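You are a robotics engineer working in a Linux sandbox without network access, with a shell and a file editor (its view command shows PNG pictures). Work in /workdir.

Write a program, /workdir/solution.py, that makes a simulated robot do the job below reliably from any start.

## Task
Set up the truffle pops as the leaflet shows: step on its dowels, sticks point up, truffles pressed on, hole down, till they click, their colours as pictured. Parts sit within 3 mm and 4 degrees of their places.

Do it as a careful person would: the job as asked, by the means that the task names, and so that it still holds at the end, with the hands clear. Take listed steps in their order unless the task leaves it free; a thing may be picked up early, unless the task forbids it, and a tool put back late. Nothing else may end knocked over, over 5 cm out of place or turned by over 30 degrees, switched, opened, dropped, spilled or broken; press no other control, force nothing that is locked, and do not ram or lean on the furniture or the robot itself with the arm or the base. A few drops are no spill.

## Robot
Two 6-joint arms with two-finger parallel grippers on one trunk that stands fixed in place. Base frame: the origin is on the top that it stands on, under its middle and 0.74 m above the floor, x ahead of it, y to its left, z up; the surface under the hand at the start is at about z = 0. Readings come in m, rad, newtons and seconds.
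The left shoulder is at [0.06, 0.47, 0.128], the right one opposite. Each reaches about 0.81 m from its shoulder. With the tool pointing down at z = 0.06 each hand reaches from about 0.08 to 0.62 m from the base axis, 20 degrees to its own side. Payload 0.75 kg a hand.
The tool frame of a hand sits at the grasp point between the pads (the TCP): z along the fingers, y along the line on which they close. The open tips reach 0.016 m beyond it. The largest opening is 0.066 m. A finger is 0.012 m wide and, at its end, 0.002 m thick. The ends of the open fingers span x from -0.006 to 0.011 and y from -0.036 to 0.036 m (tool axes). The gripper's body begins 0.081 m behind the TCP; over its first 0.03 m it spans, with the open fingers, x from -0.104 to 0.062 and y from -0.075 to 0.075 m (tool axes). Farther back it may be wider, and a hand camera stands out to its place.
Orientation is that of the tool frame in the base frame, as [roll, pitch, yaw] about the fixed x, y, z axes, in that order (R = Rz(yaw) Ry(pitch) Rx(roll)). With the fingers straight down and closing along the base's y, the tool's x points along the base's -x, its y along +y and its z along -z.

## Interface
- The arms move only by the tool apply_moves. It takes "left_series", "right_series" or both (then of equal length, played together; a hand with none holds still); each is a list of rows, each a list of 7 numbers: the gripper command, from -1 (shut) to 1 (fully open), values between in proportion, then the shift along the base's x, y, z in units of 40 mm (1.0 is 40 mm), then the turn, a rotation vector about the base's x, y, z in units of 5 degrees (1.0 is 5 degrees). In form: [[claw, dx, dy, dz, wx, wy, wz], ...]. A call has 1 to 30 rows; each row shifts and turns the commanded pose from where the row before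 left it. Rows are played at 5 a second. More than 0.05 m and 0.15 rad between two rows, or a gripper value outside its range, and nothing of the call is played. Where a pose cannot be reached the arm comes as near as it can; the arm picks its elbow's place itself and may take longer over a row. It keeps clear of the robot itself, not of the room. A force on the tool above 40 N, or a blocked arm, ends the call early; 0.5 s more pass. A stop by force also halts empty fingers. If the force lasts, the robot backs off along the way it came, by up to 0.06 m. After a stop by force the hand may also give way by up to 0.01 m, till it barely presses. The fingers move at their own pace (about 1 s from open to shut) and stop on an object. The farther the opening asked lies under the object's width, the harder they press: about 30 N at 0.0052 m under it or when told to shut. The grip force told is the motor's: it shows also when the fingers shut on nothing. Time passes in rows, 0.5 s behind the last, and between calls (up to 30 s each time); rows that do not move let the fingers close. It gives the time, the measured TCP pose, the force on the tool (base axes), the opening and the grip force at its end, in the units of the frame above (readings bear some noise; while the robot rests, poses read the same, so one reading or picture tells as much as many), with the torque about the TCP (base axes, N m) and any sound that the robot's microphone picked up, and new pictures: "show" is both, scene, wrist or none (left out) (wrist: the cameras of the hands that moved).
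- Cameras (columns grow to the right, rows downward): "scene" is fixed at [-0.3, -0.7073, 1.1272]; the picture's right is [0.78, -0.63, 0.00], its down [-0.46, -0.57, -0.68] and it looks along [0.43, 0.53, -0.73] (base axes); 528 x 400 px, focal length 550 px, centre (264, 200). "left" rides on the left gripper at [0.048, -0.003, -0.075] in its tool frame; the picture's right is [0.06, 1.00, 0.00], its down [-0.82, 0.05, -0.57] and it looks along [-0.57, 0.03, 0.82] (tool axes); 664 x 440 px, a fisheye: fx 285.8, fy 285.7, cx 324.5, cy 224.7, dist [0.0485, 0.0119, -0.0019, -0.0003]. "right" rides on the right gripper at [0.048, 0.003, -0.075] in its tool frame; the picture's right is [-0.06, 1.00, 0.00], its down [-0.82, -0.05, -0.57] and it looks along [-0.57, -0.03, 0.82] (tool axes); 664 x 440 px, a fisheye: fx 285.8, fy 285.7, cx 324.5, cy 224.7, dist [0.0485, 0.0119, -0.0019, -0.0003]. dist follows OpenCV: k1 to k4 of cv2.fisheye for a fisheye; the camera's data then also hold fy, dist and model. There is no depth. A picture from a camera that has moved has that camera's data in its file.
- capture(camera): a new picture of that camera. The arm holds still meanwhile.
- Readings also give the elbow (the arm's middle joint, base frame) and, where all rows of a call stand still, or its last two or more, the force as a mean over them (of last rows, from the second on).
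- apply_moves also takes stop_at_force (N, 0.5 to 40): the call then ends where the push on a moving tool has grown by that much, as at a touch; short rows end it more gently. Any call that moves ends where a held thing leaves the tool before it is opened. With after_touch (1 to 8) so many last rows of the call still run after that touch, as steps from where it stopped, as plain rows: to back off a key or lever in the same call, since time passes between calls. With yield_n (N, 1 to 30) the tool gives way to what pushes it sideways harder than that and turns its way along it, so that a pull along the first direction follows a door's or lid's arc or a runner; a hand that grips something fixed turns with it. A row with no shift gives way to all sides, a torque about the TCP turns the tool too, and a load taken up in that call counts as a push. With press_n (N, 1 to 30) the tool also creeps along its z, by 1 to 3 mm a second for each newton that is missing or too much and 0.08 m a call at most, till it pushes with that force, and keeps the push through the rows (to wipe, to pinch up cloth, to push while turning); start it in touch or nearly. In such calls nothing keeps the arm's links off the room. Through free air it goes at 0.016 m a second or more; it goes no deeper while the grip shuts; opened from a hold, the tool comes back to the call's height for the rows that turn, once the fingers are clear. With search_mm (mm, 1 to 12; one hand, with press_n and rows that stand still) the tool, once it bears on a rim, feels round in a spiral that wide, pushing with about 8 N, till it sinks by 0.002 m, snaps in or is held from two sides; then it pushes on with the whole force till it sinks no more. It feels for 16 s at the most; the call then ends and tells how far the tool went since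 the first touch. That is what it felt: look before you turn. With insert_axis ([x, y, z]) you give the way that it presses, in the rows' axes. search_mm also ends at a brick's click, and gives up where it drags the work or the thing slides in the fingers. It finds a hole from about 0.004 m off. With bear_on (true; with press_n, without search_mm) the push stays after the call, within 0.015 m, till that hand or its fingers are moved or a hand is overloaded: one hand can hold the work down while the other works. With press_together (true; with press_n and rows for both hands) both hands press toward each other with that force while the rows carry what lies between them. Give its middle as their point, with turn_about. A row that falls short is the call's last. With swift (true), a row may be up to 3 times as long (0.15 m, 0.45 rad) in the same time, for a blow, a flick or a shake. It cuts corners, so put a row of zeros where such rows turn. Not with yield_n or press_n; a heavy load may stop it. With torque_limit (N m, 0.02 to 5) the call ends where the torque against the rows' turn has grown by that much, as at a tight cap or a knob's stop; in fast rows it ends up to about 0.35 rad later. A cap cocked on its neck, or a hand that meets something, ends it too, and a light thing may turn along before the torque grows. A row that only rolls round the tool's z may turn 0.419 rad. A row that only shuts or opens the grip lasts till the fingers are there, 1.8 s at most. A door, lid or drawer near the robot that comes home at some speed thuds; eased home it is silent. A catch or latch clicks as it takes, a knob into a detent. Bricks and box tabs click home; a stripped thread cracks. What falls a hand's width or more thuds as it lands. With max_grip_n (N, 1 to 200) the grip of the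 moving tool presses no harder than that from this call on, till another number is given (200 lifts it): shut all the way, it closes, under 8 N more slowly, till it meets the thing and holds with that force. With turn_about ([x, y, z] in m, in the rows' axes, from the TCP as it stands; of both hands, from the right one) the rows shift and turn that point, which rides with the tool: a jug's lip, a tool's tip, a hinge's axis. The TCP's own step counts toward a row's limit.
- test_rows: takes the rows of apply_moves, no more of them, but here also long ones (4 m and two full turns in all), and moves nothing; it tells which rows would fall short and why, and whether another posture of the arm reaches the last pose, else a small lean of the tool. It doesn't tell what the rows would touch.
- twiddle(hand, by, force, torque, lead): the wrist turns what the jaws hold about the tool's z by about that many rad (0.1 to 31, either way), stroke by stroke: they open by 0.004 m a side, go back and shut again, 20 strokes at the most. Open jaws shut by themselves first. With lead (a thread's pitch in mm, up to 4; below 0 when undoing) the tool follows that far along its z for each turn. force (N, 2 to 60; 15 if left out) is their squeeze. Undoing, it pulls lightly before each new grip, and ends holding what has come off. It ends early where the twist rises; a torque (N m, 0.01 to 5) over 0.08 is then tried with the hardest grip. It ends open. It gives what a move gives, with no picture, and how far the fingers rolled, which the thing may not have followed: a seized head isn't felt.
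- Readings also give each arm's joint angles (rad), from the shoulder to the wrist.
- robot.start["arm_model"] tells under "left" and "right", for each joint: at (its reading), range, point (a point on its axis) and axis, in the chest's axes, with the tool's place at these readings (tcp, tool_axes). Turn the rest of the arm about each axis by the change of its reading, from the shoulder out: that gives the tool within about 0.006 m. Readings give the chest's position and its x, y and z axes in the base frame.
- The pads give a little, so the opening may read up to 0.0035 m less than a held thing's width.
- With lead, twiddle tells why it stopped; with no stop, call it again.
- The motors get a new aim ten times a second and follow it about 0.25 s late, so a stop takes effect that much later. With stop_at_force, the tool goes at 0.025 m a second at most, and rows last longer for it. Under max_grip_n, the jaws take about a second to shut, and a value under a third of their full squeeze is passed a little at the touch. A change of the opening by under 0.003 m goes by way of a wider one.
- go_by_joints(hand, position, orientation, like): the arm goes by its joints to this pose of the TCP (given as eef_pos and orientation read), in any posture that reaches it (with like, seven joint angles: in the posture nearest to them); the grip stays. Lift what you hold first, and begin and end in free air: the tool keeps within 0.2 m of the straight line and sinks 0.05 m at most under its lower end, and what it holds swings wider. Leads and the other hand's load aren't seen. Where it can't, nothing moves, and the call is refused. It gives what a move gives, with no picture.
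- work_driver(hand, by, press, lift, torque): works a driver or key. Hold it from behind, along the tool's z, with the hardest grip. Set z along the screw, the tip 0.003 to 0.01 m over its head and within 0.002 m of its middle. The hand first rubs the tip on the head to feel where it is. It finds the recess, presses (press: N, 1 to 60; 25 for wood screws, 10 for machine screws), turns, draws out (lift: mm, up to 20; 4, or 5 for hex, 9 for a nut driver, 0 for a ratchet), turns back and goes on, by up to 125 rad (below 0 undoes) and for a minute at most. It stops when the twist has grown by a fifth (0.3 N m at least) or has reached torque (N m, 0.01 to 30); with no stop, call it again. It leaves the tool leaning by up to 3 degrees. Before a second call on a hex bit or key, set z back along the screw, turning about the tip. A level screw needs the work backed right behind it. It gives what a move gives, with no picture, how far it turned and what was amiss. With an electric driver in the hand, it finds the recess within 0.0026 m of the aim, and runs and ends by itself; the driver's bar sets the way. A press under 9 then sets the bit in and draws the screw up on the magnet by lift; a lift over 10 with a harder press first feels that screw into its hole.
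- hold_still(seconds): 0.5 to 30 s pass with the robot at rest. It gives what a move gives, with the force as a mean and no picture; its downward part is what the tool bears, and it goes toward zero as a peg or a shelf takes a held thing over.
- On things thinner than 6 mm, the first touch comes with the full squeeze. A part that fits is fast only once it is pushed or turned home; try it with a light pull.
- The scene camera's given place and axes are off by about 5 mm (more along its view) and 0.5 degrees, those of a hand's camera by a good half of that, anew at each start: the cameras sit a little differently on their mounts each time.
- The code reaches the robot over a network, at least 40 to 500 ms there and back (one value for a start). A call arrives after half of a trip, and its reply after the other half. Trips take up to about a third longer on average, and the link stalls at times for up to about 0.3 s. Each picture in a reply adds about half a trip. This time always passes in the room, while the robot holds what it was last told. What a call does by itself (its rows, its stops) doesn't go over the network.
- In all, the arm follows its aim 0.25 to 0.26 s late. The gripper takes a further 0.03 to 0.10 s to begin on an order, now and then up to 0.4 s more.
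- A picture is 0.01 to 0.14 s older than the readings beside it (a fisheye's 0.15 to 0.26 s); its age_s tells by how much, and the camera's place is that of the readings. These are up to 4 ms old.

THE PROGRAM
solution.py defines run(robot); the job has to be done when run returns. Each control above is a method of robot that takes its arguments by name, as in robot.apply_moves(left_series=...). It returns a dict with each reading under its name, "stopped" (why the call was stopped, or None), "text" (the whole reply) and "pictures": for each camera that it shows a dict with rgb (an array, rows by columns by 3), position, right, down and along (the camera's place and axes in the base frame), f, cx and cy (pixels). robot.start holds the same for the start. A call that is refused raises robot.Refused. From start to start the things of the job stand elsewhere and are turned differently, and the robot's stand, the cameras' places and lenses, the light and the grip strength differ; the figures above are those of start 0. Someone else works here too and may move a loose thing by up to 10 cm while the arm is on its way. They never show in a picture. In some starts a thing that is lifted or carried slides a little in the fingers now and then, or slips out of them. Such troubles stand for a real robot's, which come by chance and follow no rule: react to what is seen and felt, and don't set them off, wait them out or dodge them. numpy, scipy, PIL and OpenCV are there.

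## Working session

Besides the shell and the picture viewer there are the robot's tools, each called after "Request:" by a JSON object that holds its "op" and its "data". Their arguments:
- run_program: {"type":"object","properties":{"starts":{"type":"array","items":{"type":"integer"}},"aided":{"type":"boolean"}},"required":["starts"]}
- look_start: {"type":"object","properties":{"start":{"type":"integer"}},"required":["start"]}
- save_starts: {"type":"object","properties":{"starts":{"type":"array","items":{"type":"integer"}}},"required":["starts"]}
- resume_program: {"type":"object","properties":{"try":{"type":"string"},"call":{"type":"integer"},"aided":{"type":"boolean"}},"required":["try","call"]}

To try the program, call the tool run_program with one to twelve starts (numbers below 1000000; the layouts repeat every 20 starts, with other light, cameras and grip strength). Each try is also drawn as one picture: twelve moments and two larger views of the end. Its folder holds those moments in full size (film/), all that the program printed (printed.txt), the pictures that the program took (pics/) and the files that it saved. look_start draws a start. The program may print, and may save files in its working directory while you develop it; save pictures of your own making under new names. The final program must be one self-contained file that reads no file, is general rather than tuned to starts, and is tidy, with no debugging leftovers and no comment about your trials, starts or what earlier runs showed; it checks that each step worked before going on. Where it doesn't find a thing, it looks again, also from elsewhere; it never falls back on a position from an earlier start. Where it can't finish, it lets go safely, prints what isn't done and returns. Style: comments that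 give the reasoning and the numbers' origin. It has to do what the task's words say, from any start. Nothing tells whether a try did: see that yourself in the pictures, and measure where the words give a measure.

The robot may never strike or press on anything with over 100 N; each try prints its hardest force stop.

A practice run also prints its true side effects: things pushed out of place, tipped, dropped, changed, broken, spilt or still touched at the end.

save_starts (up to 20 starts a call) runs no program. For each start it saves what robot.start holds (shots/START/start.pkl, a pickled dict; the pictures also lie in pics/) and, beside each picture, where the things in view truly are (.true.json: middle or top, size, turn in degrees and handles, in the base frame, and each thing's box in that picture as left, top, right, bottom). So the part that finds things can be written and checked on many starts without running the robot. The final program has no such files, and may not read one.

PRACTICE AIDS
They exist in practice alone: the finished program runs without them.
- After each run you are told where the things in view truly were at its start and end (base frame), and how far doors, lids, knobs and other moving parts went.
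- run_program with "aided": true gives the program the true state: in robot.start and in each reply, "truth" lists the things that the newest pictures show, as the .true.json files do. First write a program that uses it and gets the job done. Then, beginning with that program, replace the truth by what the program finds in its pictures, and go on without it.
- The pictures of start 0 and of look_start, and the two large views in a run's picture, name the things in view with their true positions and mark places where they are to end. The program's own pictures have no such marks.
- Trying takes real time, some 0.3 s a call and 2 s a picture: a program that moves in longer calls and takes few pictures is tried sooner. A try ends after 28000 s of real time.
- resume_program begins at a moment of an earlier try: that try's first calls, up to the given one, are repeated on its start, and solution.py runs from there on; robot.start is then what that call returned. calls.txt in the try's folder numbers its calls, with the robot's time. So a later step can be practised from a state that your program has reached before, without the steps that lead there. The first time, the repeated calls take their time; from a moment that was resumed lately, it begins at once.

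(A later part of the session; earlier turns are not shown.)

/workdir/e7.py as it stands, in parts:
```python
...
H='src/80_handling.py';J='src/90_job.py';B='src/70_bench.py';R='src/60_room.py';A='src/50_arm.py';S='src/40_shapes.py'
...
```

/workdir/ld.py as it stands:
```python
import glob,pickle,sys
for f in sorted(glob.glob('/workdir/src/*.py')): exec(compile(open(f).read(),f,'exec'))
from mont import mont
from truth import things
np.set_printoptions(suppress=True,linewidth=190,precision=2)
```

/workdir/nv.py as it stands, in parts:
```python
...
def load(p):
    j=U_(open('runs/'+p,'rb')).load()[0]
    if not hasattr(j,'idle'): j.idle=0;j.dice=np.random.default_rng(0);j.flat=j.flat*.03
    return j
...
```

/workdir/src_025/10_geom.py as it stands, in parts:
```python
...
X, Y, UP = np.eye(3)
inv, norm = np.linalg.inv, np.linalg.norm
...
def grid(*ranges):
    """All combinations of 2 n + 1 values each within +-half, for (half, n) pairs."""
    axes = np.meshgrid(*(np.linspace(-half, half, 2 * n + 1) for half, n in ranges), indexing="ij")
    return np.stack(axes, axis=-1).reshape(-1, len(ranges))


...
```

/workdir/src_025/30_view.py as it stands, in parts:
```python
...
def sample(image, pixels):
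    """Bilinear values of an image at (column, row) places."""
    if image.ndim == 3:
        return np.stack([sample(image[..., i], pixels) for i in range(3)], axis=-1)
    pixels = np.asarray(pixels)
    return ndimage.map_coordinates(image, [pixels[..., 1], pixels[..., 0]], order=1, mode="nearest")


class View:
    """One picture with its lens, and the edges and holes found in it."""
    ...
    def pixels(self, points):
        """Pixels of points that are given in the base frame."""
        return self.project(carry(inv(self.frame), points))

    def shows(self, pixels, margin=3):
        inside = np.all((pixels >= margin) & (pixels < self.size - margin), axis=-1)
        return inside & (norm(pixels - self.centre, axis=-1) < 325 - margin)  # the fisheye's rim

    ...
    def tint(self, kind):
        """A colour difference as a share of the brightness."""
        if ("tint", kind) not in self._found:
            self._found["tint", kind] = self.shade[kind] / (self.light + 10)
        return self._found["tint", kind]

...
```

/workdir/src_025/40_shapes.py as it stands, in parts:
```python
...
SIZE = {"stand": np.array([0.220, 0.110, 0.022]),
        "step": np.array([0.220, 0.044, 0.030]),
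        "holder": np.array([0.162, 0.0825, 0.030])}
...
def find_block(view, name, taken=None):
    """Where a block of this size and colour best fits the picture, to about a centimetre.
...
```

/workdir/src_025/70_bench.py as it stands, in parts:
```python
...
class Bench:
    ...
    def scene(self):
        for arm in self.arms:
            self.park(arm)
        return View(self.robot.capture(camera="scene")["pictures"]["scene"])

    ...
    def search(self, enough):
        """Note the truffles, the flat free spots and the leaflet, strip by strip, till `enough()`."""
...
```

Request:
{"op": "save_starts", "data": {"starts": [1000,1001,1002,1003,1004,1005,1006,1007,1008,1009,1010,1011,1012,1013,1014,1015,1016,1017,1018,1019]}}

```text
shots/1000: start.pkl, pics/000_scene.true.json, pics/000_right.true.json, pics/000_left.true.json
shots/1001: start.pkl, pics/000_scene.true.json, pics/000_right.true.json, pics/000_left.true.json
shots/1002: start.pkl, pics/000_scene.true.json, pics/000_right.true.json, pics/000_left.true.json
shots/1003: start.pkl, pics/000_scene.true.json, pics/000_right.true.json, pics/000_left.true.json
shots/1004: start.pkl, pics/000_scene.true.json, pics/000_right.true.json, pics/000_left.true.json
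shots/1005: start.pkl, pics/000_scene.true.json, pics/000_right.true.json, pics/000_left.true.json
shots/1006: start.pkl, pics/000_scene.true.json, pics/000_right.true.json, pics/000_left.true.json
shots/1007: start.pkl, pics/000_scene.true.json, pics/000_right.true.json, pics/000_left.true.json
shots/1008: start.pkl, pics/000_scene.true.json, pics/000_right.true.json, pics/000_left.true.json
shots/1009: start.pkl, pics/000_scene.true.json, pics/000_right.true.json, pics/000_left.true.json
shots/1010: start.pkl, pics/000_scene.true.json, pics/000_right.true.json, pics/000_left.true.json
shots/1011: start.pkl, pics/000_scene.true.json, pics/000_right.true.json, pics/000_left.true.json
shots/1012: start.pkl, pics/000_scene.true.json, pics/000_right.true.json, pics/000_left.true.json
shots/1013: start.pkl, pics/000_scene.true.json, pics/000_right.true.json, pics/000_left.true.json
shots/1014: start.pkl, pics/000_scene.true.json, pics/000_right.true.json, pics/000_left.true.json
shots/1015: start.pkl, pics/000_scene.true.json, pics/000_right.true.json, pics/000_left.true.json
shots/1016: start.pkl, pics/000_scene.true.json, pics/000_right.true.json, pics/000_left.true.json
shots/1017: start.pkl, pics/000_scene.true.json, pics/000_right.true.json, pics/000_left.true.json
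shots/1018: start.pkl, pics/000_scene.true.json, pics/000_right.true.json, pics/000_left.true.json
shots/1019: start.pkl, pics/000_scene.true.json, pics/000_right.true.json, pics/000_left.true.json
```

```bash
cd /workdir && cat > t_scene.py <<'EOF'
from nv import *
import glob,json,re
def scenes():
    seen=set()
    for d in sorted(glob.glob('runs/*/pics'))[::-1]+sorted(glob.glob('shots/*/pics')):
        s=int(re.search(r'(\d+)/pics',d).group(1))
        for k,f in enumerate(sorted(glob.glob(d+'/00*scene.png'))[:2]):
            if (s,k) in seen or (k and d<'runs/010'): continue
            seen.add((s,k))
            p=json.load(open(f[:-3]+'json'));p['rgb']=cv2.imread(f)[...,::-1]
            yield s,k,f,View(p)
def true(s):
    T={}
    for f in glob.glob(f'shots/{s%20}/pics/*.true.json'):
        for t in json.load(open(f))['things']: T.setdefault(t['name'],{})[tuple(t['centre'])]=t
    return {'stand':np.array(list(T['pop stand'])[0]),'step':np.array(list(T['upper step'])[0]),'holder':np.mean(list(T['pop stick']),axis=0)}
if __name__=='__main__':
    n=0;H=[];P=[]
    for s,k,f,v in scenes():
        T=true(s);st=None;n+=1
        for name in SIZE:
            F=find_block(v,name,st if name=='step' else None)
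            if name=='stand':st=F
            if F is None or norm((F[:3,3]-T[name])[:2])>.03: print(s,k,name,None if F is None else (F[:2,3],(F[:3,3]-T[name])[:2]))
        px=v.pixels(T['stand']+grid((.03,2),(.03,2),(0,0)));b=sample(v.tint('blue'),px);t=sample(v.tint('tan'),px)
        if (b>.13).sum()>10:H.append([np.median(b[b>.13]),np.median((t/b)[b>.13])])
        px=v.pixels(np.outer(np.arange(.1,.7,.02),UP));b=sample(v.tint('blue'),px)*v.shows(px);t=sample(v.tint('tan'),px)
        if (b>.13).sum()>5:P.append([np.median(b[b>.13]),np.median(t[b>.13]/b[b>.13])])
    print(n,'stand',np.percentile(H,[0,5,50,95,100],axis=0).T,'pole',len(P),np.percentile(P,[0,5,50,95,100],axis=0).T)
EOF
python3 t_scene.py
```

```text
125 0 stand (array([-0.01,  0.44]), array([-0.24,  0.45]))
125 0 step (array([ 0.43, -0.03]), array([ 0.01, -0.04]))
125 1 step (array([-0.02,  0.44]), array([-0.44,  0.43]))
124 0 step (array([0.08, 0.59]), array([-0.35,  0.55]))
122 1 step (array([0.16, 0.53]), array([-0.22,  0.47]))
121 0 step (array([-0.02, -0.1 ]), array([-0.45, -0.17]))
119 0 step (array([-0.02,  0.54]), array([-0.46,  0.58]))
119 1 step (array([-0.02,  0.54]), array([-0.46,  0.58]))
117 0 step (array([-0.02,  0.55]), array([-0.5 ,  0.36]))
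116 0 step (array([0.43, 0.13]), array([0.  , 0.04]))
115 0 step None
114 0 step None
110 0 step (array([0.02, 0.47]), array([-0.42,  0.45]))
110 1 stand (array([-0.02,  0.45]), array([-0.25,  0.49]))
110 1 step (array([ 0.22, -0.01]), array([-0.21, -0.03]))
109 0 stand (array([0.31, 0.08]), array([0.07, 0.01]))
109 0 step (array([0.16, 0.49]), array([-0.23,  0.38]))
109 1 stand (array([0.31, 0.08]), array([0.07, 0.01]))
109 1 step (array([0.16, 0.47]), array([-0.23,  0.36]))
108 0 step (array([-0.02,  0.6 ]), array([-0.41,  0.59]))
105 0 step (array([-0.02,  0.52]), array([-0.44,  0.52]))
104 0 step None
101 0 step (array([-0.02,  0.39]), array([-0.45,  0.32]))
101 0 holder (array([0.31, 0.2 ]), array([-0.02, -0.04]))
101 1 step (array([-0.02,  0.39]), array([-0.45,  0.33]))
101 1 holder (array([0.31, 0.2 ]), array([-0.02, -0.04]))
59 0 step None
58 0 stand (array([ 0.2 , -0.02]), array([-0.03,  0.01]))
58 1 step (array([ 0.47, -0.  ]), array([-0.03,  0.04]))
46 0 stand None
46 1 step None
43 0 step (array([-0.02,  0.38]), array([-0.44,  0.18]))
34 1 step None
34 1 holder None
30 0 step (array([0.05, 0.6 ]), array([-0.39,  0.58]))
25 0 step None
39 0 step None
38 0 step (array([-0.02,  0.33]), array([-0.51,  0.37]))
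37 0 step (array([0.14, 0.47]), array([-0.34,  0.28]))
21 0 step None
21 0 holder None
51 0 step (array([0.02, 0.55]), array([-0.42,  0.47]))
44 0 step None
36 0 stand None
36 0 step (array([0.42, 0.06]), array([-0.  , -0.04]))
32 0 step (array([0.39, 0.03]), array([0.01, 0.03]))
31 0 stand None
31 0 step (array([-0.02,  0.34]), array([-0.46,  0.27]))
31 1 step (array([0.45, 0.12]), array([0.01, 0.05]))
29 0 stand (array([0.31, 0.08]), array([0.07, 0.01]))
29 0 step (array([0.13, 0.49]), array([-0.26,  0.38]))
29 1 stand (array([0.31, 0.08]), array([0.07, 0.01]))
29 1 step (array([0.14, 0.52]), array([-0.25,  0.41]))
27 0 step None
23 0 stand (array([0.21, 0.16]), array([0.04, 0.05]))
23 0 step (array([0.47, 0.26]), array([0.05, 0.06]))
23 1 stand (array([0.21, 0.16]), array([0.04, 0.05]))
23 1 step (array([0.47, 0.26]), array([0.05, 0.06]))
9 0 stand (array([0.31, 0.06]), array([ 0.07, -0.01]))
9 0 step None
9 1 stand (array([0.31, 0.06]), array([ 0.07, -0.01]))
9 1 step None
7 0 step (array([0.06, 0.59]), array([-0.33,  0.63]))
7 1 stand None
3 1 holder None
14 1 holder None
10 0 step None
8 0 stand (array([0.21, 0.17]), array([0.02, 0.03]))
8 0 holder (array([0.36, 0.29]), array([0.02, 0.04]))
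5 0 stand None
1000 0 step (array([0.01, 0.48]), array([-0.45,  0.2 ]))
1000 0 holder (array([0.34, 0.33]), array([0.01, 0.03]))
1004 0 stand None
1005 0 step (array([0.04, 0.45]), array([-0.38,  0.44]))
1006 0 step (array([0.08, 0.6 ]), array([-0.31,  0.63]))
1007 0 stand (array([ 0.41, -0.01]), array([0.22, 0.15]))
1007 0 step (array([0.02, 0.59]), array([-0.37,  0.63]))
1007 0 holder (array([0.34, 0.17]), array([ 0.01, -0.03]))
1008 0 step (array([-0.02,  0.15]), array([-0.41,  0.14]))
1009 0 stand (array([0.29, 0.04]), array([ 0.05, -0.02]))
1009 0 step (array([0.15, 0.5 ]), array([-0.24,  0.39]))
1009 0 holder (array([0.29, 0.3 ]), array([-0.05, -0.05]))
1011 0 stand (array([-0.02,  0.46]), array([-0.32,  0.39]))
1011 0 step (array([0.26, 0.09]), array([-0.18,  0.02]))
1012 0 step (array([-0.02,  0.46]), array([-0.4 ,  0.46]))
1014 0 stand None
1014 0 step (array([0.29, 0.01]), array([-0.14,  0.03]))
1015 0 step None
1016 0 stand None
1017 0 step (array([0.1, 0.6]), array([-0.38,  0.4 ]))
1018 0 step (array([0.07, 0.46]), array([-0.43,  0.5 ]))
1019 0 step (array([-0.02,  0.57]), array([-0.46,  0.61]))
11 0 step None
12 0 step None
13 0 step None
16 0 stand (array([0.24, 0.11]), array([-0.03, -0.01]))
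16 0 step (array([0.1 , 0.51]), array([-0.33,  0.42]))
16 0 holder (array([0.34, 0.32]), array([-0.04, -0.02]))
18 0 stand (array([ 0.22, -0.06]), array([-0.01, -0.03]))
18 0 step (array([ 0.48, -0.08]), array([-0.02, -0.04]))
18 0 holder (array([0.36, 0.16]), array([-0.01, -0.05]))
19 0 stand (array([ 0.19, -0.03]), array([-0.03,  0.02]))
165 stand [[ 0.19  0.2   0.23  0.25  0.26]
 [-0.45 -0.44 -0.4  -0.3  -0.28]] pole 7 [[ 0.14  0.14  0.16  0.2   0.2 ]
 [-1.16 -1.15 -1.1  -0.37 -0.37]]
```

```bash
cd /workdir && wc -l src/*.py && cat build.py && cat t_scene.py
```

```text
   119 src/10_geom.py
    62 src/20_chain.py
   260 src/30_view.py
   395 src/40_shapes.py
   252 src/50_arm.py
    87 src/60_room.py
   363 src/70_bench.py
   151 src/80_handling.py
   693 src/90_job.py
  2382 total
import glob,sys
src='\n\n\n'.join(open(f).read().strip('\n') for f in sorted(glob.glob('/workdir/src/*.py')))+'\n'
if 'final' not in sys.argv:
    src+='\n\n'+open('/workdir/dev.py').read()
    for a in sys.argv[1:]: src+='\n'+(open(a).read() if a.endswith('.py') else a)+'\n'
else: src=''.join(l for l in src.splitlines(True) if not l.rstrip().endswith('#DEV'))
open('/workdir/solution.py','w').write(src)
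compile(src,'solution.py','exec')
from nv import *
import glob,json,re
def scenes():
    seen=set()
    for d in sorted(glob.glob('runs/*/pics'))[::-1]+sorted(glob.glob('shots/*/pics')):
        s=int(re.search(r'(\d+)/pics',d).group(1))
        for k,f in enumerate(sorted(glob.glob(d+'/00*scene.png'))[:2]):
            if (s,k) in seen or (k and d<'runs/010'): continue
            seen.add((s,k))
            p=json.load(open(f[:-3]+'json'));p['rgb']=cv2.imread(f)[...,::-1]
            yield s,k,f,View(p)
def true(s):
    T={}
    for f in glob.glob(f'shots/{s%20}/pics/*.true.json'):
        for t in json.load(open(f))['things']: T.setdefault(t['name'],{})[tuple(t['centre'])]=t
    return {'stand':np.array(list(T['pop stand'])[0]),'step':np.array(list(T['upper step'])[0]),'holder':np.mean(list(T['pop stick']),axis=0)}
if __name__=='__main__':
    n=0;H=[];P=[]
    for s,k,f,v in scenes():
        T=true(s);st=None;n+=1
        for name in SIZE:
            F=find_block(v,name,st if name=='step' else None)
            if name=='stand':st=F
            if F is None or norm((F[:3,3]-T[name])[:2])>.03: print(s,k,name,None if F is None else (F[:2,3],(F[:3,3]-T[name])[:2]))
        px=v.pixels(T['stand']+grid((.03,2),(.03,2),(0,0)));b=sample(v.tint('blue'),px);t=sample(v.tint('tan'),px)
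        if (b>.13).sum()>10:H.append([np.median(b[b>.13]),np.median((t/b)[b>.13])])
        px=v.pixels(np.outer(np.arange(.1,.7,.02),UP));b=sample(v.tint('blue'),px)*v.shows(px);t=sample(v.tint('tan'),px)
        if (b>.13).sum()>5:P.append([np.median(b[b>.13]),np.median(t[b>.13]/b[b>.13])])
    print(n,'stand',np.percentile(H,[0,5,50,95,100],axis=0).T,'pole',len(P),np.percentile(P,[0,5,50,95,100],axis=0).T)
```

```bash
cd /workdir && cat src/40_shapes.py
```

```text
# ---------------------------------------------------------------------------
# The parts. Sizes are those of the kit, measured with the hand cameras. A block's frame lies
# in the middle of its top, x along its length.
# ---------------------------------------------------------------------------

BOARD_Z = 0.014                          # top of the white board on the counter
SIZE = {"stand": np.array([0.220, 0.110, 0.022]),
        "step": np.array([0.220, 0.044, 0.030]),
        "holder": np.array([0.162, 0.0825, 0.030])}
TOP_Z = {"stand": 0.040, "step": 0.044, "holder": 0.044}
COLOUR = {"stand": "blue", "step": "blue", "holder": "wood"}
COLUMNS = (-0.081, -0.027, 0.027, 0.081)  # the stick holes of both rows
DOWELS = (-0.054, 0.054)
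ROW_Y = 0.029                            # dowels on the +y side, the lower holes opposite
DOWEL_HEIGHT = 0.014
STEP_SEAT = pose([0, ROW_Y, SIZE["step"][2]])
BORE_RADIUS = 0.00275
MOUTH = 0.0008                           # a hole looks dark from under its chamfer on
STICK_LENGTH, STICK_RADIUS, POINT_RADIUS = 0.100, 0.0025, 0.001
DEPTH = {"stand": 0.018, "holder": 0.024}  # of their holes
TRUFFLE_RADIUS = 0.0163
THROAT_RADIUS = 0.0140                   # its hole looks dark from this near its middle on
# The eight places in the stand's frame, as the leaflet reads: the step's row, then the lower.
PLACES = np.array([[x, ROW_Y, SIZE["step"][2]] for x in COLUMNS] + [[x, -ROW_Y, 0] for x in COLUMNS])
SLOTS = np.array([[x, y, 0] for y in (-0.025, 0.025) for x in (-0.063, -0.021, 0.021, 0.063)])
HOLES = {"stand": PLACES, "holder": SLOTS}
STEP_HOLES = np.array([[x, 0, -MOUTH] for x in COLUMNS + DOWELS])


def step_shape(eye):
    return {"blue": block_outline(block_bounds(SIZE["step"]), eye)}, STEP_HOLES


def sticks_outline(mouths, length, eye):
    return [edge for mouth in mouths for edge in rod_outline(mouth, mouth + UP * length, STICK_RADIUS, eye)]


def stand_shape(step_on, step_above, filled):
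    base, step = block_bounds(SIZE["stand"]), block_bounds(SIZE["step"], STEP_SEAT[:3, 3])

    def shape(eye):
        outline = block_outline(base, eye)
        holes = [PLACES[i] - UP * MOUTH for i in range(0 if step_on else 4, 8) if i not in filled]
        if step_on:
            outline = np.concatenate([beside(outline, step, eye), beside(block_outline(step, eye), base, eye)])
            holes += list(carry(STEP_SEAT, STEP_HOLES[4:]))
        elif step_above:  # the step's own edge would be taken for the one that it hides
            outline = outline[outline[:, :, 1].min(axis=1) < 0]
        # The sticks lean in these loose holes, so only their lowest part counts.
        return {"blue": outline, "wood": np.array(sticks_outline(PLACES[list(filled)], 0.012, eye))}, holes
    return shape


def holder_shape(filled):
    def shape(eye):
        outline = block_outline(block_bounds(SIZE["holder"]), eye)
        return {"wood": np.array([*outline, *sticks_outline(SLOTS[list(filled)], 0.068, eye)])}, []
    return shape


def fingers_shape(opening):
    """Three edges of each finger: its end, its far inner edge and its near outer edge."""
    corners = np.array([[4.8, 0, 16], [-4.8, 0, 16], [-25.2, 5.6, -40], [4.85, 1.55, 16], [12.95, 19.6, -25]])

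    def shape(eye):
        fingers = [(corners / 1000 + Y * opening / 2) * [1, side, 1] for side in (-1, 1)]
        edges = [facing(f[[[0, 1], [1, 2], [3, 4]]], eye, f.mean(axis=0)) for f in fingers]
        return {"dark": np.concatenate(edges)}, []
    return shape


def find_block(view, name, taken=None):
    """Where a block of this size and colour best fits the picture, to about a centimetre.

    The picture is laid out on the plane of the block's top, and a rectangle that wants the
    colour inside and none round it is tried at each place and turn. `taken` is the stand's pose
    when the step, which has the same colour, is sought. Gives the pose, or None.
    """
    cell = 0.005
    x, y = np.meshgrid(np.arange(-0.02, 0.64, cell), np.arange(-0.6, 0.6, cell), indexing="ij")
    points = np.dstack([x, y, np.full_like(x, TOP_Z[name] - 0.008)])
    pixels = view.pixels(points)
    coloured = sample(view.tint(COLOUR[name]), pixels) > (0.13 if COLOUR[name] == "blue" else 0.4)
    # The black robot and the pops may hide it: they have no vote.
    grey = (sample(view.light, pixels) > 0.3 * view.white) & (sample(view.tint("warm"), pixels) < 0.12)
    votes = np.where(coloured, 1.0, -1.0 * grey) * view.shows(pixels)
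    if taken is not None:
        on_stand = np.abs(carry(inv(taken), points)[..., :2]) < SIZE["stand"][:2] / 2 + 0.01
        votes[on_stand.all(axis=2)] = -1
    u, v = np.mgrid[-28:29, -28:29] * cell
    best, found = 0.35, None
    for yaw in np.arange(0, 180, 4) * DEG:
        beyond = np.maximum(np.abs(u * np.cos(yaw) + v * np.sin(yaw)) - SIZE[name][0] / 2,
                            np.abs(v * np.cos(yaw) - u * np.sin(yaw)) - SIZE[name][1] / 2)
        inside, around = 1.0 * (beyond < 0), 1.0 * ((beyond > 0.005) & (beyond < 0.025))
        score = cv2.filter2D(votes, -1, inside) - 0.5 * cv2.filter2D(np.maximum(votes, 0), -1, around)
        score = cv2.GaussianBlur(score, (0, 0), 1) / inside.sum()
        if score.max() > best:
            best, at = score.max(), np.unravel_index(score.argmax(), score.shape)
            found = pose([x[at], y[at], TOP_Z[name]], turn(UP * yaw))
    return found


def held_step(view, frame):
    """The pose of a step in the fingers, near the one that it had (camera frame).

    Between the pads it can only slide and pitch. Its outline is lost against the stand, which has
    the same colour, so its dark stick holes are sought first, and only edges near that find count.
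    """
    brightness = np.log(view.soft[..., 1] + 5)
    coarse, fine = ((0.018, 12), (0.012, 8), (0.4, 10)), ((0.002, 4), (0.002, 4), (0.05, 5))
    for ranges, blur in ((coarse, 0.0018), (fine, 0.0007)):
        tried = grid(*ranges)
        axes = frame[:3, :3] @ Rotation.from_rotvec(tried[:, 2:] * Y).as_matrix()
        origins = carry(frame, tried[:, :2] @ [X, UP])
        rims = (STEP_HOLES[:4, None] + circle(8) @ [X, Y] * (BORE_RADIUS + by) for by in (-blur, blur))
        inner, outer = (view.project(origins[:, None] + rim.reshape(-1, 3) @ axes.transpose(0, 2, 1)) for rim in rims)
        contrast = np.tanh((sample(brightness, outer) - sample(brightness, inner)) / 0.5) * view.shows(outer)
        score = contrast.reshape(-1, 4, 2, 4).min(axis=2).mean(axis=(1, 2))  # opposite sides must both show it
        best = np.argmax(score - 0.075 * norm(tried / [0.01, 0.01, 0.2], axis=1))
        frame = pose(origins[best], axes[best])
    return Fit(view, step_shape, frame, np.diag(np.square([0.0015, 0.0001, 0.0015, 0.001, 0.02, 0.001])), 7).pose


def stick_match(view, frame, feet, ways, buried=0.0, shaded=False):
    """The contrast, up to 1, at the sides, the point and the foot of sticks that are tried out.

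    Feet and directions are given in `frame`, which itself is given in the camera's. Between the
    fingers the point is `shaded`, and shows by its darkness more than by its colour.
    """
    feet, ways = carry(frame, feet), ways @ frame[:3, :3].T
    side = unit(np.cross(ways, feet))
    tips, near = feet + ways * STICK_LENGTH, np.cross(ways, side)
    colour = view.tint("tan")
    at_point = colour - 0.5 * np.log(view.light + 5) if shaded else colour

    def contrast(image, points, outward):
        step = outward * norm(points, axis=-1, keepdims=True) * 1.3 / view.focal[0]
        inner, outer = (sample(image, view.project(points + k * step)) for k in (-1, 1))
        return np.tanh((inner - outer) / 0.3) * view.shows(view.project(points))

    def flanks(image, lengths):
        radii = np.interp(lengths, [0.092, STICK_LENGTH], [STICK_RADIUS, POINT_RADIUS])[:, None]
        axis = feet[:, None] + ways[:, None] * lengths[:, None]
        return sum(contrast(image, axis + radii * s[:, None], s[:, None]).mean(axis=1) for s in (side, -side)) / 2

    # From above, the point's far rim and the foot's near rim end the outline. The foot may be
    # seen against a black hole, into which a mere share of colour would spread.
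    point = np.minimum(contrast(at_point, tips - near * POINT_RADIUS, unit(np.cross(tips, side))),
                       flanks(at_point, np.array([0.095, 0.097, 0.099])))
    foot = contrast(view.shade["tan"] / (0.4 * view.white), feet + near * STICK_RADIUS, unit(np.cross(side, feet)))
    return flanks(colour, np.linspace(buried + 0.005, 0.090, 11)), point, foot


class Stick:
    """A stick's pose fitted near a guess (camera frame; origin at the foot, z to the point).

    It may have swung about the place `pivot` above its foot. `ranges` are those of grid: the
    lean toward x and y, and the slide along itself. `shift` is one more, along x.
    """

    def __init__(self, view, guess, pivot, ranges, buried=0.0, shaded=False, shift=(0, 0)):
        tried = grid(*ranges, shift)
        ways = unit(np.c_[tried[:, :2], np.ones(len(tried))])
        feet = UP * pivot + ways * (tried[:, 2:3] - pivot) + X * tried[:, 3:]
        sides, point, foot = stick_match(view, guess, feet, ways, buried, shaded)
        oddness = norm(tried / [0.1, 0.1, 0.01, 0.01], axis=1)
        best = np.argmax(sides + 0.4 * point + (0 if buried else 0.4 * foot) - 0.04 * oddness)
        self.pose = guess @ pose(feet[best], turn_between(UP, ways[best]))
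        self.sides = sides[best]
        self.point, self.foot = point[best], foot[best]  #DEV


def find_stick(view, known):
    """A fallen stick in a picture, apart from the `known` beads: (rays to its ends, taper) or None.

    It is a thin line of wood, either on another colour or paler than the holder. The taper is
    above 0 where the second end is the narrower.
    """
    cell, eye = 0.001, view.frame[:3, 3]
    corner = np.r_[eye[:2] - 0.3, 0.03]
    pixels = view.pixels(corner + cell * np.dstack([*np.meshgrid(range(600), range(600)), np.zeros((600, 600))]))
    too_wide = cv2.getStructuringElement(cv2.MORPH_ELLIPSE, (13, 13))
    wood, pale = (cv2.morphologyEx(sample(image, pixels), cv2.MORPH_TOPHAT, too_wide)
                  for image in (view.tint("wood"), np.log(view.light + 10)))
    ridge = np.maximum(wood / 0.5, pale / 0.3) * (sample(view.tint("tan"), pixels) > 0.15) * view.shows(pixels)
    ridge *= sample(view.light, pixels) > 0.2 * view.white
    others, widths = unit(known[:, :3] - eye), (known[:, 3] + 0.005) / norm(known[:, :3] - eye, axis=1) + DEG
    band = grid((130, 130), (5, 10)).reshape(261, 21, 2)
    best, found = 25, None  # in mm of clear line
    lines = cv2.HoughLinesP(np.uint8(ridge > 0.5), 1, DEG, 35, minLineLength=50, maxLineGap=12)
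    for ends in np.reshape([] if lines is None else lines, (-1, 2, 2)).astype(float):
        for _ in range(3):  # onto its middle line, and out to its ends
            way = unit(ends[1] - ends[0])
            cells = ends.mean(axis=0) + band @ [way, [-way[1], way[0]]]
            strip = sample(ridge, cells)
            total = np.cumsum(np.minimum(strip[:, 8:13].max(axis=1), 0.7) - 0.42)
            last = np.argmax(total - np.minimum.accumulate(total))
            first = np.argmin(total[:last + 1])
            weight = np.minimum(strip[first:last + 2], 1) ** 2 + 1e-9
            aside = np.polyfit(range(len(weight)), weight @ band[0, :, 1] / weight.sum(axis=1), 1, w=weight.sum(axis=1))
            ends = cells[[first, last], 10] + np.outer(np.polyval(aside, [0, last - first]), [-way[1], way[0]])
        rays = unit(corner + cell * np.c_[np.linspace(*ends, 20), np.zeros(20)] - eye)
        unexplained = np.mean(np.all(angle(rays[:, None], others) > widths, axis=1))
        score = (total[last] - total[first]) / (0.7 - 0.42) * unexplained
        if 55 < last - first < 160 and score > best:
            width = np.sum(strip[first + 1:last + 1], axis=1)
            taper = np.log(width[:5].sum() / width[9:18].sum() * width[-18:-9].sum() / width[-5:].sum())
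            best, found = score, (rays[[0, -1]], taper)
    view.ridge, view.best = ridge, best  #DEV
    return found


def flavour_of(rgb):
    """Name a colour by where its green lies between its red and blue, whatever the light."""
    red, green, blue = rgb
    hue = (red - green) / max(red - blue, 1.0)
    return "almond" if hue < 0.56 else "cocoa" if hue < 1.02 else "raspberry"


class Ball:
    """A truffle's outline fitted near a guess (camera frame): its middle, cover and flavour."""

    def __init__(self, view, guess, reach):
        rays, inward = view.edges("warm")
        way, radius = unit(guess), np.arcsin(min(0.9, TRUFFLE_RADIUS / norm(guess)))
        near = angle(rays, way) < radius + 2 * reach / view.focal[0]
        rays, inward = rays[near], inward[near]
        self.middle, self.cover, self.support, self.flavour = guess, 0.0, 0, None
        for gate in np.geomspace(reach, 0.8 + 5 * radius, 7) / view.focal[0]:
            toward = unit(way - rays * (rays @ way)[:, None])
            miss = angle(rays, way) - radius
            good = (np.abs(miss) < gate) & (np.sum(toward * inward, axis=1) > 0.85)
            if good.sum() < 10:
                return
            slope = np.c_[toward, -np.ones(len(rays))][good]
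            change = np.linalg.solve(slope.T @ slope + np.diag([0.1, 0.1, 0.1, 2.0])
                                     + 1e3 * np.outer(np.r_[way, 0], np.r_[way, 0]), -slope.T @ miss[good])
            way, radius = unit(way + change[:3]), max(radius + change[3], 0.005)
        self.middle = way * TRUFFLE_RADIUS / np.sin(radius)
        self.cover = len(np.unique(np.floor(heading(toward[good].T) / (15 * DEG)))) / 24
        exact = np.abs(angle(rays, way) - radius) < 1 / view.focal[0]
        self.support = np.sum(exact & (np.sum(toward * inward, axis=1) > 0.98)) / radius
        disc = np.concatenate([circle(12) * share for share in (0.25, 0.5, 0.7)])
        disc = view.project(way) + disc * radius * view.focal
        warm = np.maximum(sample(view.tint("warm"), disc), sample(view.tint("wood"), disc)) > 0.12  # glare pales almond
        if warm.mean() > 0.6:
            self.flavour = flavour_of(np.median(sample(view.soft, disc)[warm], axis=0))

    def hole(self, view):
        """The way that its hole faces, in the camera's frame, or None if it isn't on this side.

        A hole is about half as bright as all of a ring round it. The almond's flecks are
        lighter, and a finger in front of the truffle would darken the ring too.
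        """
        red = cv2.GaussianBlur(view.rgb[..., 0], (0, 0), 0.0007 * view.focal[0] / norm(self.middle))
        flat = grid((0.9, 45), (0.9, 45))
        flat = flat[norm(flat, axis=1) < 0.9]
        ways = np.c_[flat, -np.sqrt(1 - np.sum(flat ** 2, axis=1))] @ turn_between(UP, self.middle).T
        across = unit(np.cross(ways, X))

        def ring(radius, opening):
            rim = circle(12) @ np.stack([across, np.cross(ways, across)], axis=1)
            points = ways[:, None] * np.cos(opening * DEG) + rim * np.sin(opening * DEG)
            return sample(red, view.project(self.middle + radius * points))

        core, around = ring(THROAT_RADIUS, 6).mean(axis=1), ring(0.0148, 24)
        share = (core + 2) / (around.min(axis=1) + 2)
        best = share.argmin()
        self.darkness = share[best]  #DEV
        if share[best] > 0.72:
            return None
        weight = np.maximum(0.6 * core[best] + 0.4 * around[best].min() - core, 0)
        return unit((weight * (angle(ways, ways[best]) < 20 * DEG)) @ ways)


class Skin:
    """The flecks on the near side of a held truffle, which tell how it turns in the fingers."""

    CELLS = 45  # to a radius: about the picture's own grain

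    def __init__(self, view, frame):
        self.frame, self.axes = frame.copy(), turn_between(UP, frame[:3, 3])
        flat = grid((1, self.CELLS), (1, self.CELLS)).reshape(2 * self.CELLS + 1, -1, 2)
        self.ways = np.dstack([flat, -np.sqrt(np.maximum(1 - np.sum(flat ** 2, axis=2), 0))])
        pixels = view.project(frame[:3, 3] + TRUFFLE_RADIUS * self.ways @ self.axes.T)
        inside = 1.0 * (norm(flat / [0.75, 0.86], axis=2) < 1)  # clear of the fingers
        flecks = np.log(sample(view.rgb.sum(axis=2), pixels) + 15) * inside

        def blurred(image, by):
            return cv2.GaussianBlur(image, (0, 0), by) / (cv2.GaussianBlur(inside, (0, 0), by) + 1e-6) * inside

        flecks = blurred(flecks, 1.3)  # without the grain
        for _ in range(2):  # and without the shading
            flecks -= blurred(flecks, 3.6)
        self.flecks = np.tanh(flecks / (4 * np.median(np.abs(flecks[inside > 0]))))

    def axes_in(self, later):
        """The truffle's axes when it shows the later skin, or None if no turn gives that."""
        near = (self.ways[..., 2] < -0.6) & (self.flecks != 0)
        best = np.eye(3)
        for half, count, spacing in ((36, 12, 7), (3, 6, 2)):
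            ways, flecks = self.ways[near][::spacing], self.flecks[near][::spacing]
            turns = grid((half, count), (half, count), (half / 2, count // 2)) * DEG
            tried = Rotation.from_rotvec(turns).as_matrix() @ best
            cells = np.rint((tried[:, :2] @ ways.T + 1) * self.CELLS).astype(int)
            match = unit(later.flecks[cells[:, 0], cells[:, 1]]) @ unit(flecks)
            best = tried[match.argmax()]
        self.match = match.max()  #DEV
        if match.max() < 0.3:  # unrelated skins come up to this by chance
            return None
        return later.axes @ best @ self.axes.T @ self.frame[:3, :3]


def find_truffles(view, height=0.027):
    """The truffles lying in a picture, as (middle in the base frame, Ball)."""
    rays, inward = view.edges("warm")
    eye, axes = view.frame[:3, 3], view.frame[:3, :3]
    ways = rays
    for _ in range(2):  # each edge point votes for a middle one radius inward
        distance = (eye[2] - height) / np.maximum(-ways @ axes[2], 0.05)
        ways = unit(rays + inward * (TRUFFLE_RADIUS / distance)[:, None])
    votes = (ways * distance[:, None])[distance < 0.55]
    found = []
    while len(votes):
        tree = KDTree(votes)
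        rim = 2 * np.pi * TRUFFLE_RADIUS * view.focal[0] / norm(votes, axis=1)
        share = tree.query_ball_point(votes, 0.005, return_length=True) / rim
        if share.max() < 0.25:
            break
        guess = votes[share.argmax()]
        votes = votes[norm(votes - guess, axis=1) > 0.015]
        ball = Ball(view, guess, 5)
        middle = carry(view.frame, ball.middle)
        # Its size tells its distance: a printed one or a dowel would hang in the air or be buried.
        if ball.flavour and ball.cover > 0.45 and abs(middle[2] - height) < 0.018 + 0.07 * eye[2]:
            way = unit(middle - eye)
            found.append((eye + way * (height - eye[2]) / way[2], ball))
    return found


def find_rims(view, middle):
    """Points on the tray's rim or the board's edge, from the middle of a truffle that lies near.

    Only sharp edges that run straight for 4 cm count, which shadows don't, and these are carried
    on where the truffle or the fingers hide them.
    """
    eye = view.frame[:3, 3]
    patch = grid((0.035, 28), (0.06, 24), (0, 0)).reshape(57, 49, 3) - UP * 0.005  # at the rim's height
    beyond = patch.copy()  # an edge that seems to pass under the truffle is only seen aslant
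    beyond[..., 0] = np.copysign(np.maximum(np.abs(patch[..., 0]), 0.015), patch[..., 0])
    rims = []
    for axes in (turn(UP * yaw) for yaw in np.arange(0, 180, 4) * DEG):
        pixels = view.pixels(middle + patch @ axes)
        seen = angle(middle + patch @ axes - eye, middle - eye) > 1.2 * TRUFFLE_RADIUS / norm(middle - eye)
        seen &= view.clear(pixels)
        slope = np.gradient(np.log(sample(view.light, pixels) + 10), axis=0)
        slope -= ndimage.median_filter(slope, size=(9, 1))  # without the soft shading
        votes, count = (ndimage.uniform_filter1d(image, 17, mode="constant")
                        for image in (np.clip(slope / 0.03, -1, 1) * seen, 1.0 * seen))
        rims.append(beyond[ndimage.maximum_filter1d((np.abs(votes) > 0.85 * count) & (count > 0.65), 17)] @ axes)
    return np.unique(np.round(np.concatenate(rims) / 0.002), axis=0) * 0.002


def read_leaflet(view):
    """The eight flavours in the panel FROM ABOVE and the panel's middle, or None.

    That panel is the one blue patch that encloses eight coloured discs. It shows the step's
    row on top, so its left to right is the stand's x.
    """
    blue = (view.tint("blue") > 0.09).astype(np.uint8)
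    for outline in cv2.findContours(blue, cv2.RETR_EXTERNAL, cv2.CHAIN_APPROX_SIMPLE)[0]:
        hull = cv2.convexHull(outline)
        area = cv2.contourArea(hull)
        if area < 600:
            continue
        panel = cv2.fillConvexPoly(np.zeros_like(blue), hull, 1)
        _, _, boxes, middles = cv2.connectedComponentsWithStats(panel * (view.tint("warm") > 0.1))
        discs = np.array([i for i in range(1, len(boxes)) if boxes[i, cv2.CC_STAT_AREA] > area / 120])
        if len(discs) != 8:
            continue
        rays = view.rays(middles[discs]) @ view.frame[:3, :3].T
        left, high = rays[:, 1] / rays[:, 0], rays[:, 2] / rays[:, 0]
        order = np.concatenate([row[np.argsort(-left[row])] for row in np.argsort(-high).reshape(2, 4)])
        seen = np.c_[left, high][order]
        mapping = cv2.findHomography(seen, PLACES[:, :2].copy())[0]
        if mapping is None or np.abs(cv2.perspectiveTransform(seen[None], mapping) - PLACES[:, :2]).max() > 0.004:
            continue
        core = circle(8) * np.sqrt(area) * 0.03
        ahead = 0.067 / (seen[::4, 0] - seen[3::4, 0]).mean()  # a printed row is 67 mm long
        return ([flavour_of(sample(view.soft, middles[i] + core).mean(axis=0)) for i in discs[order]],
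                view.frame[:3, 3] + ahead * np.r_[1, seen.mean(axis=0)])
    return None
```

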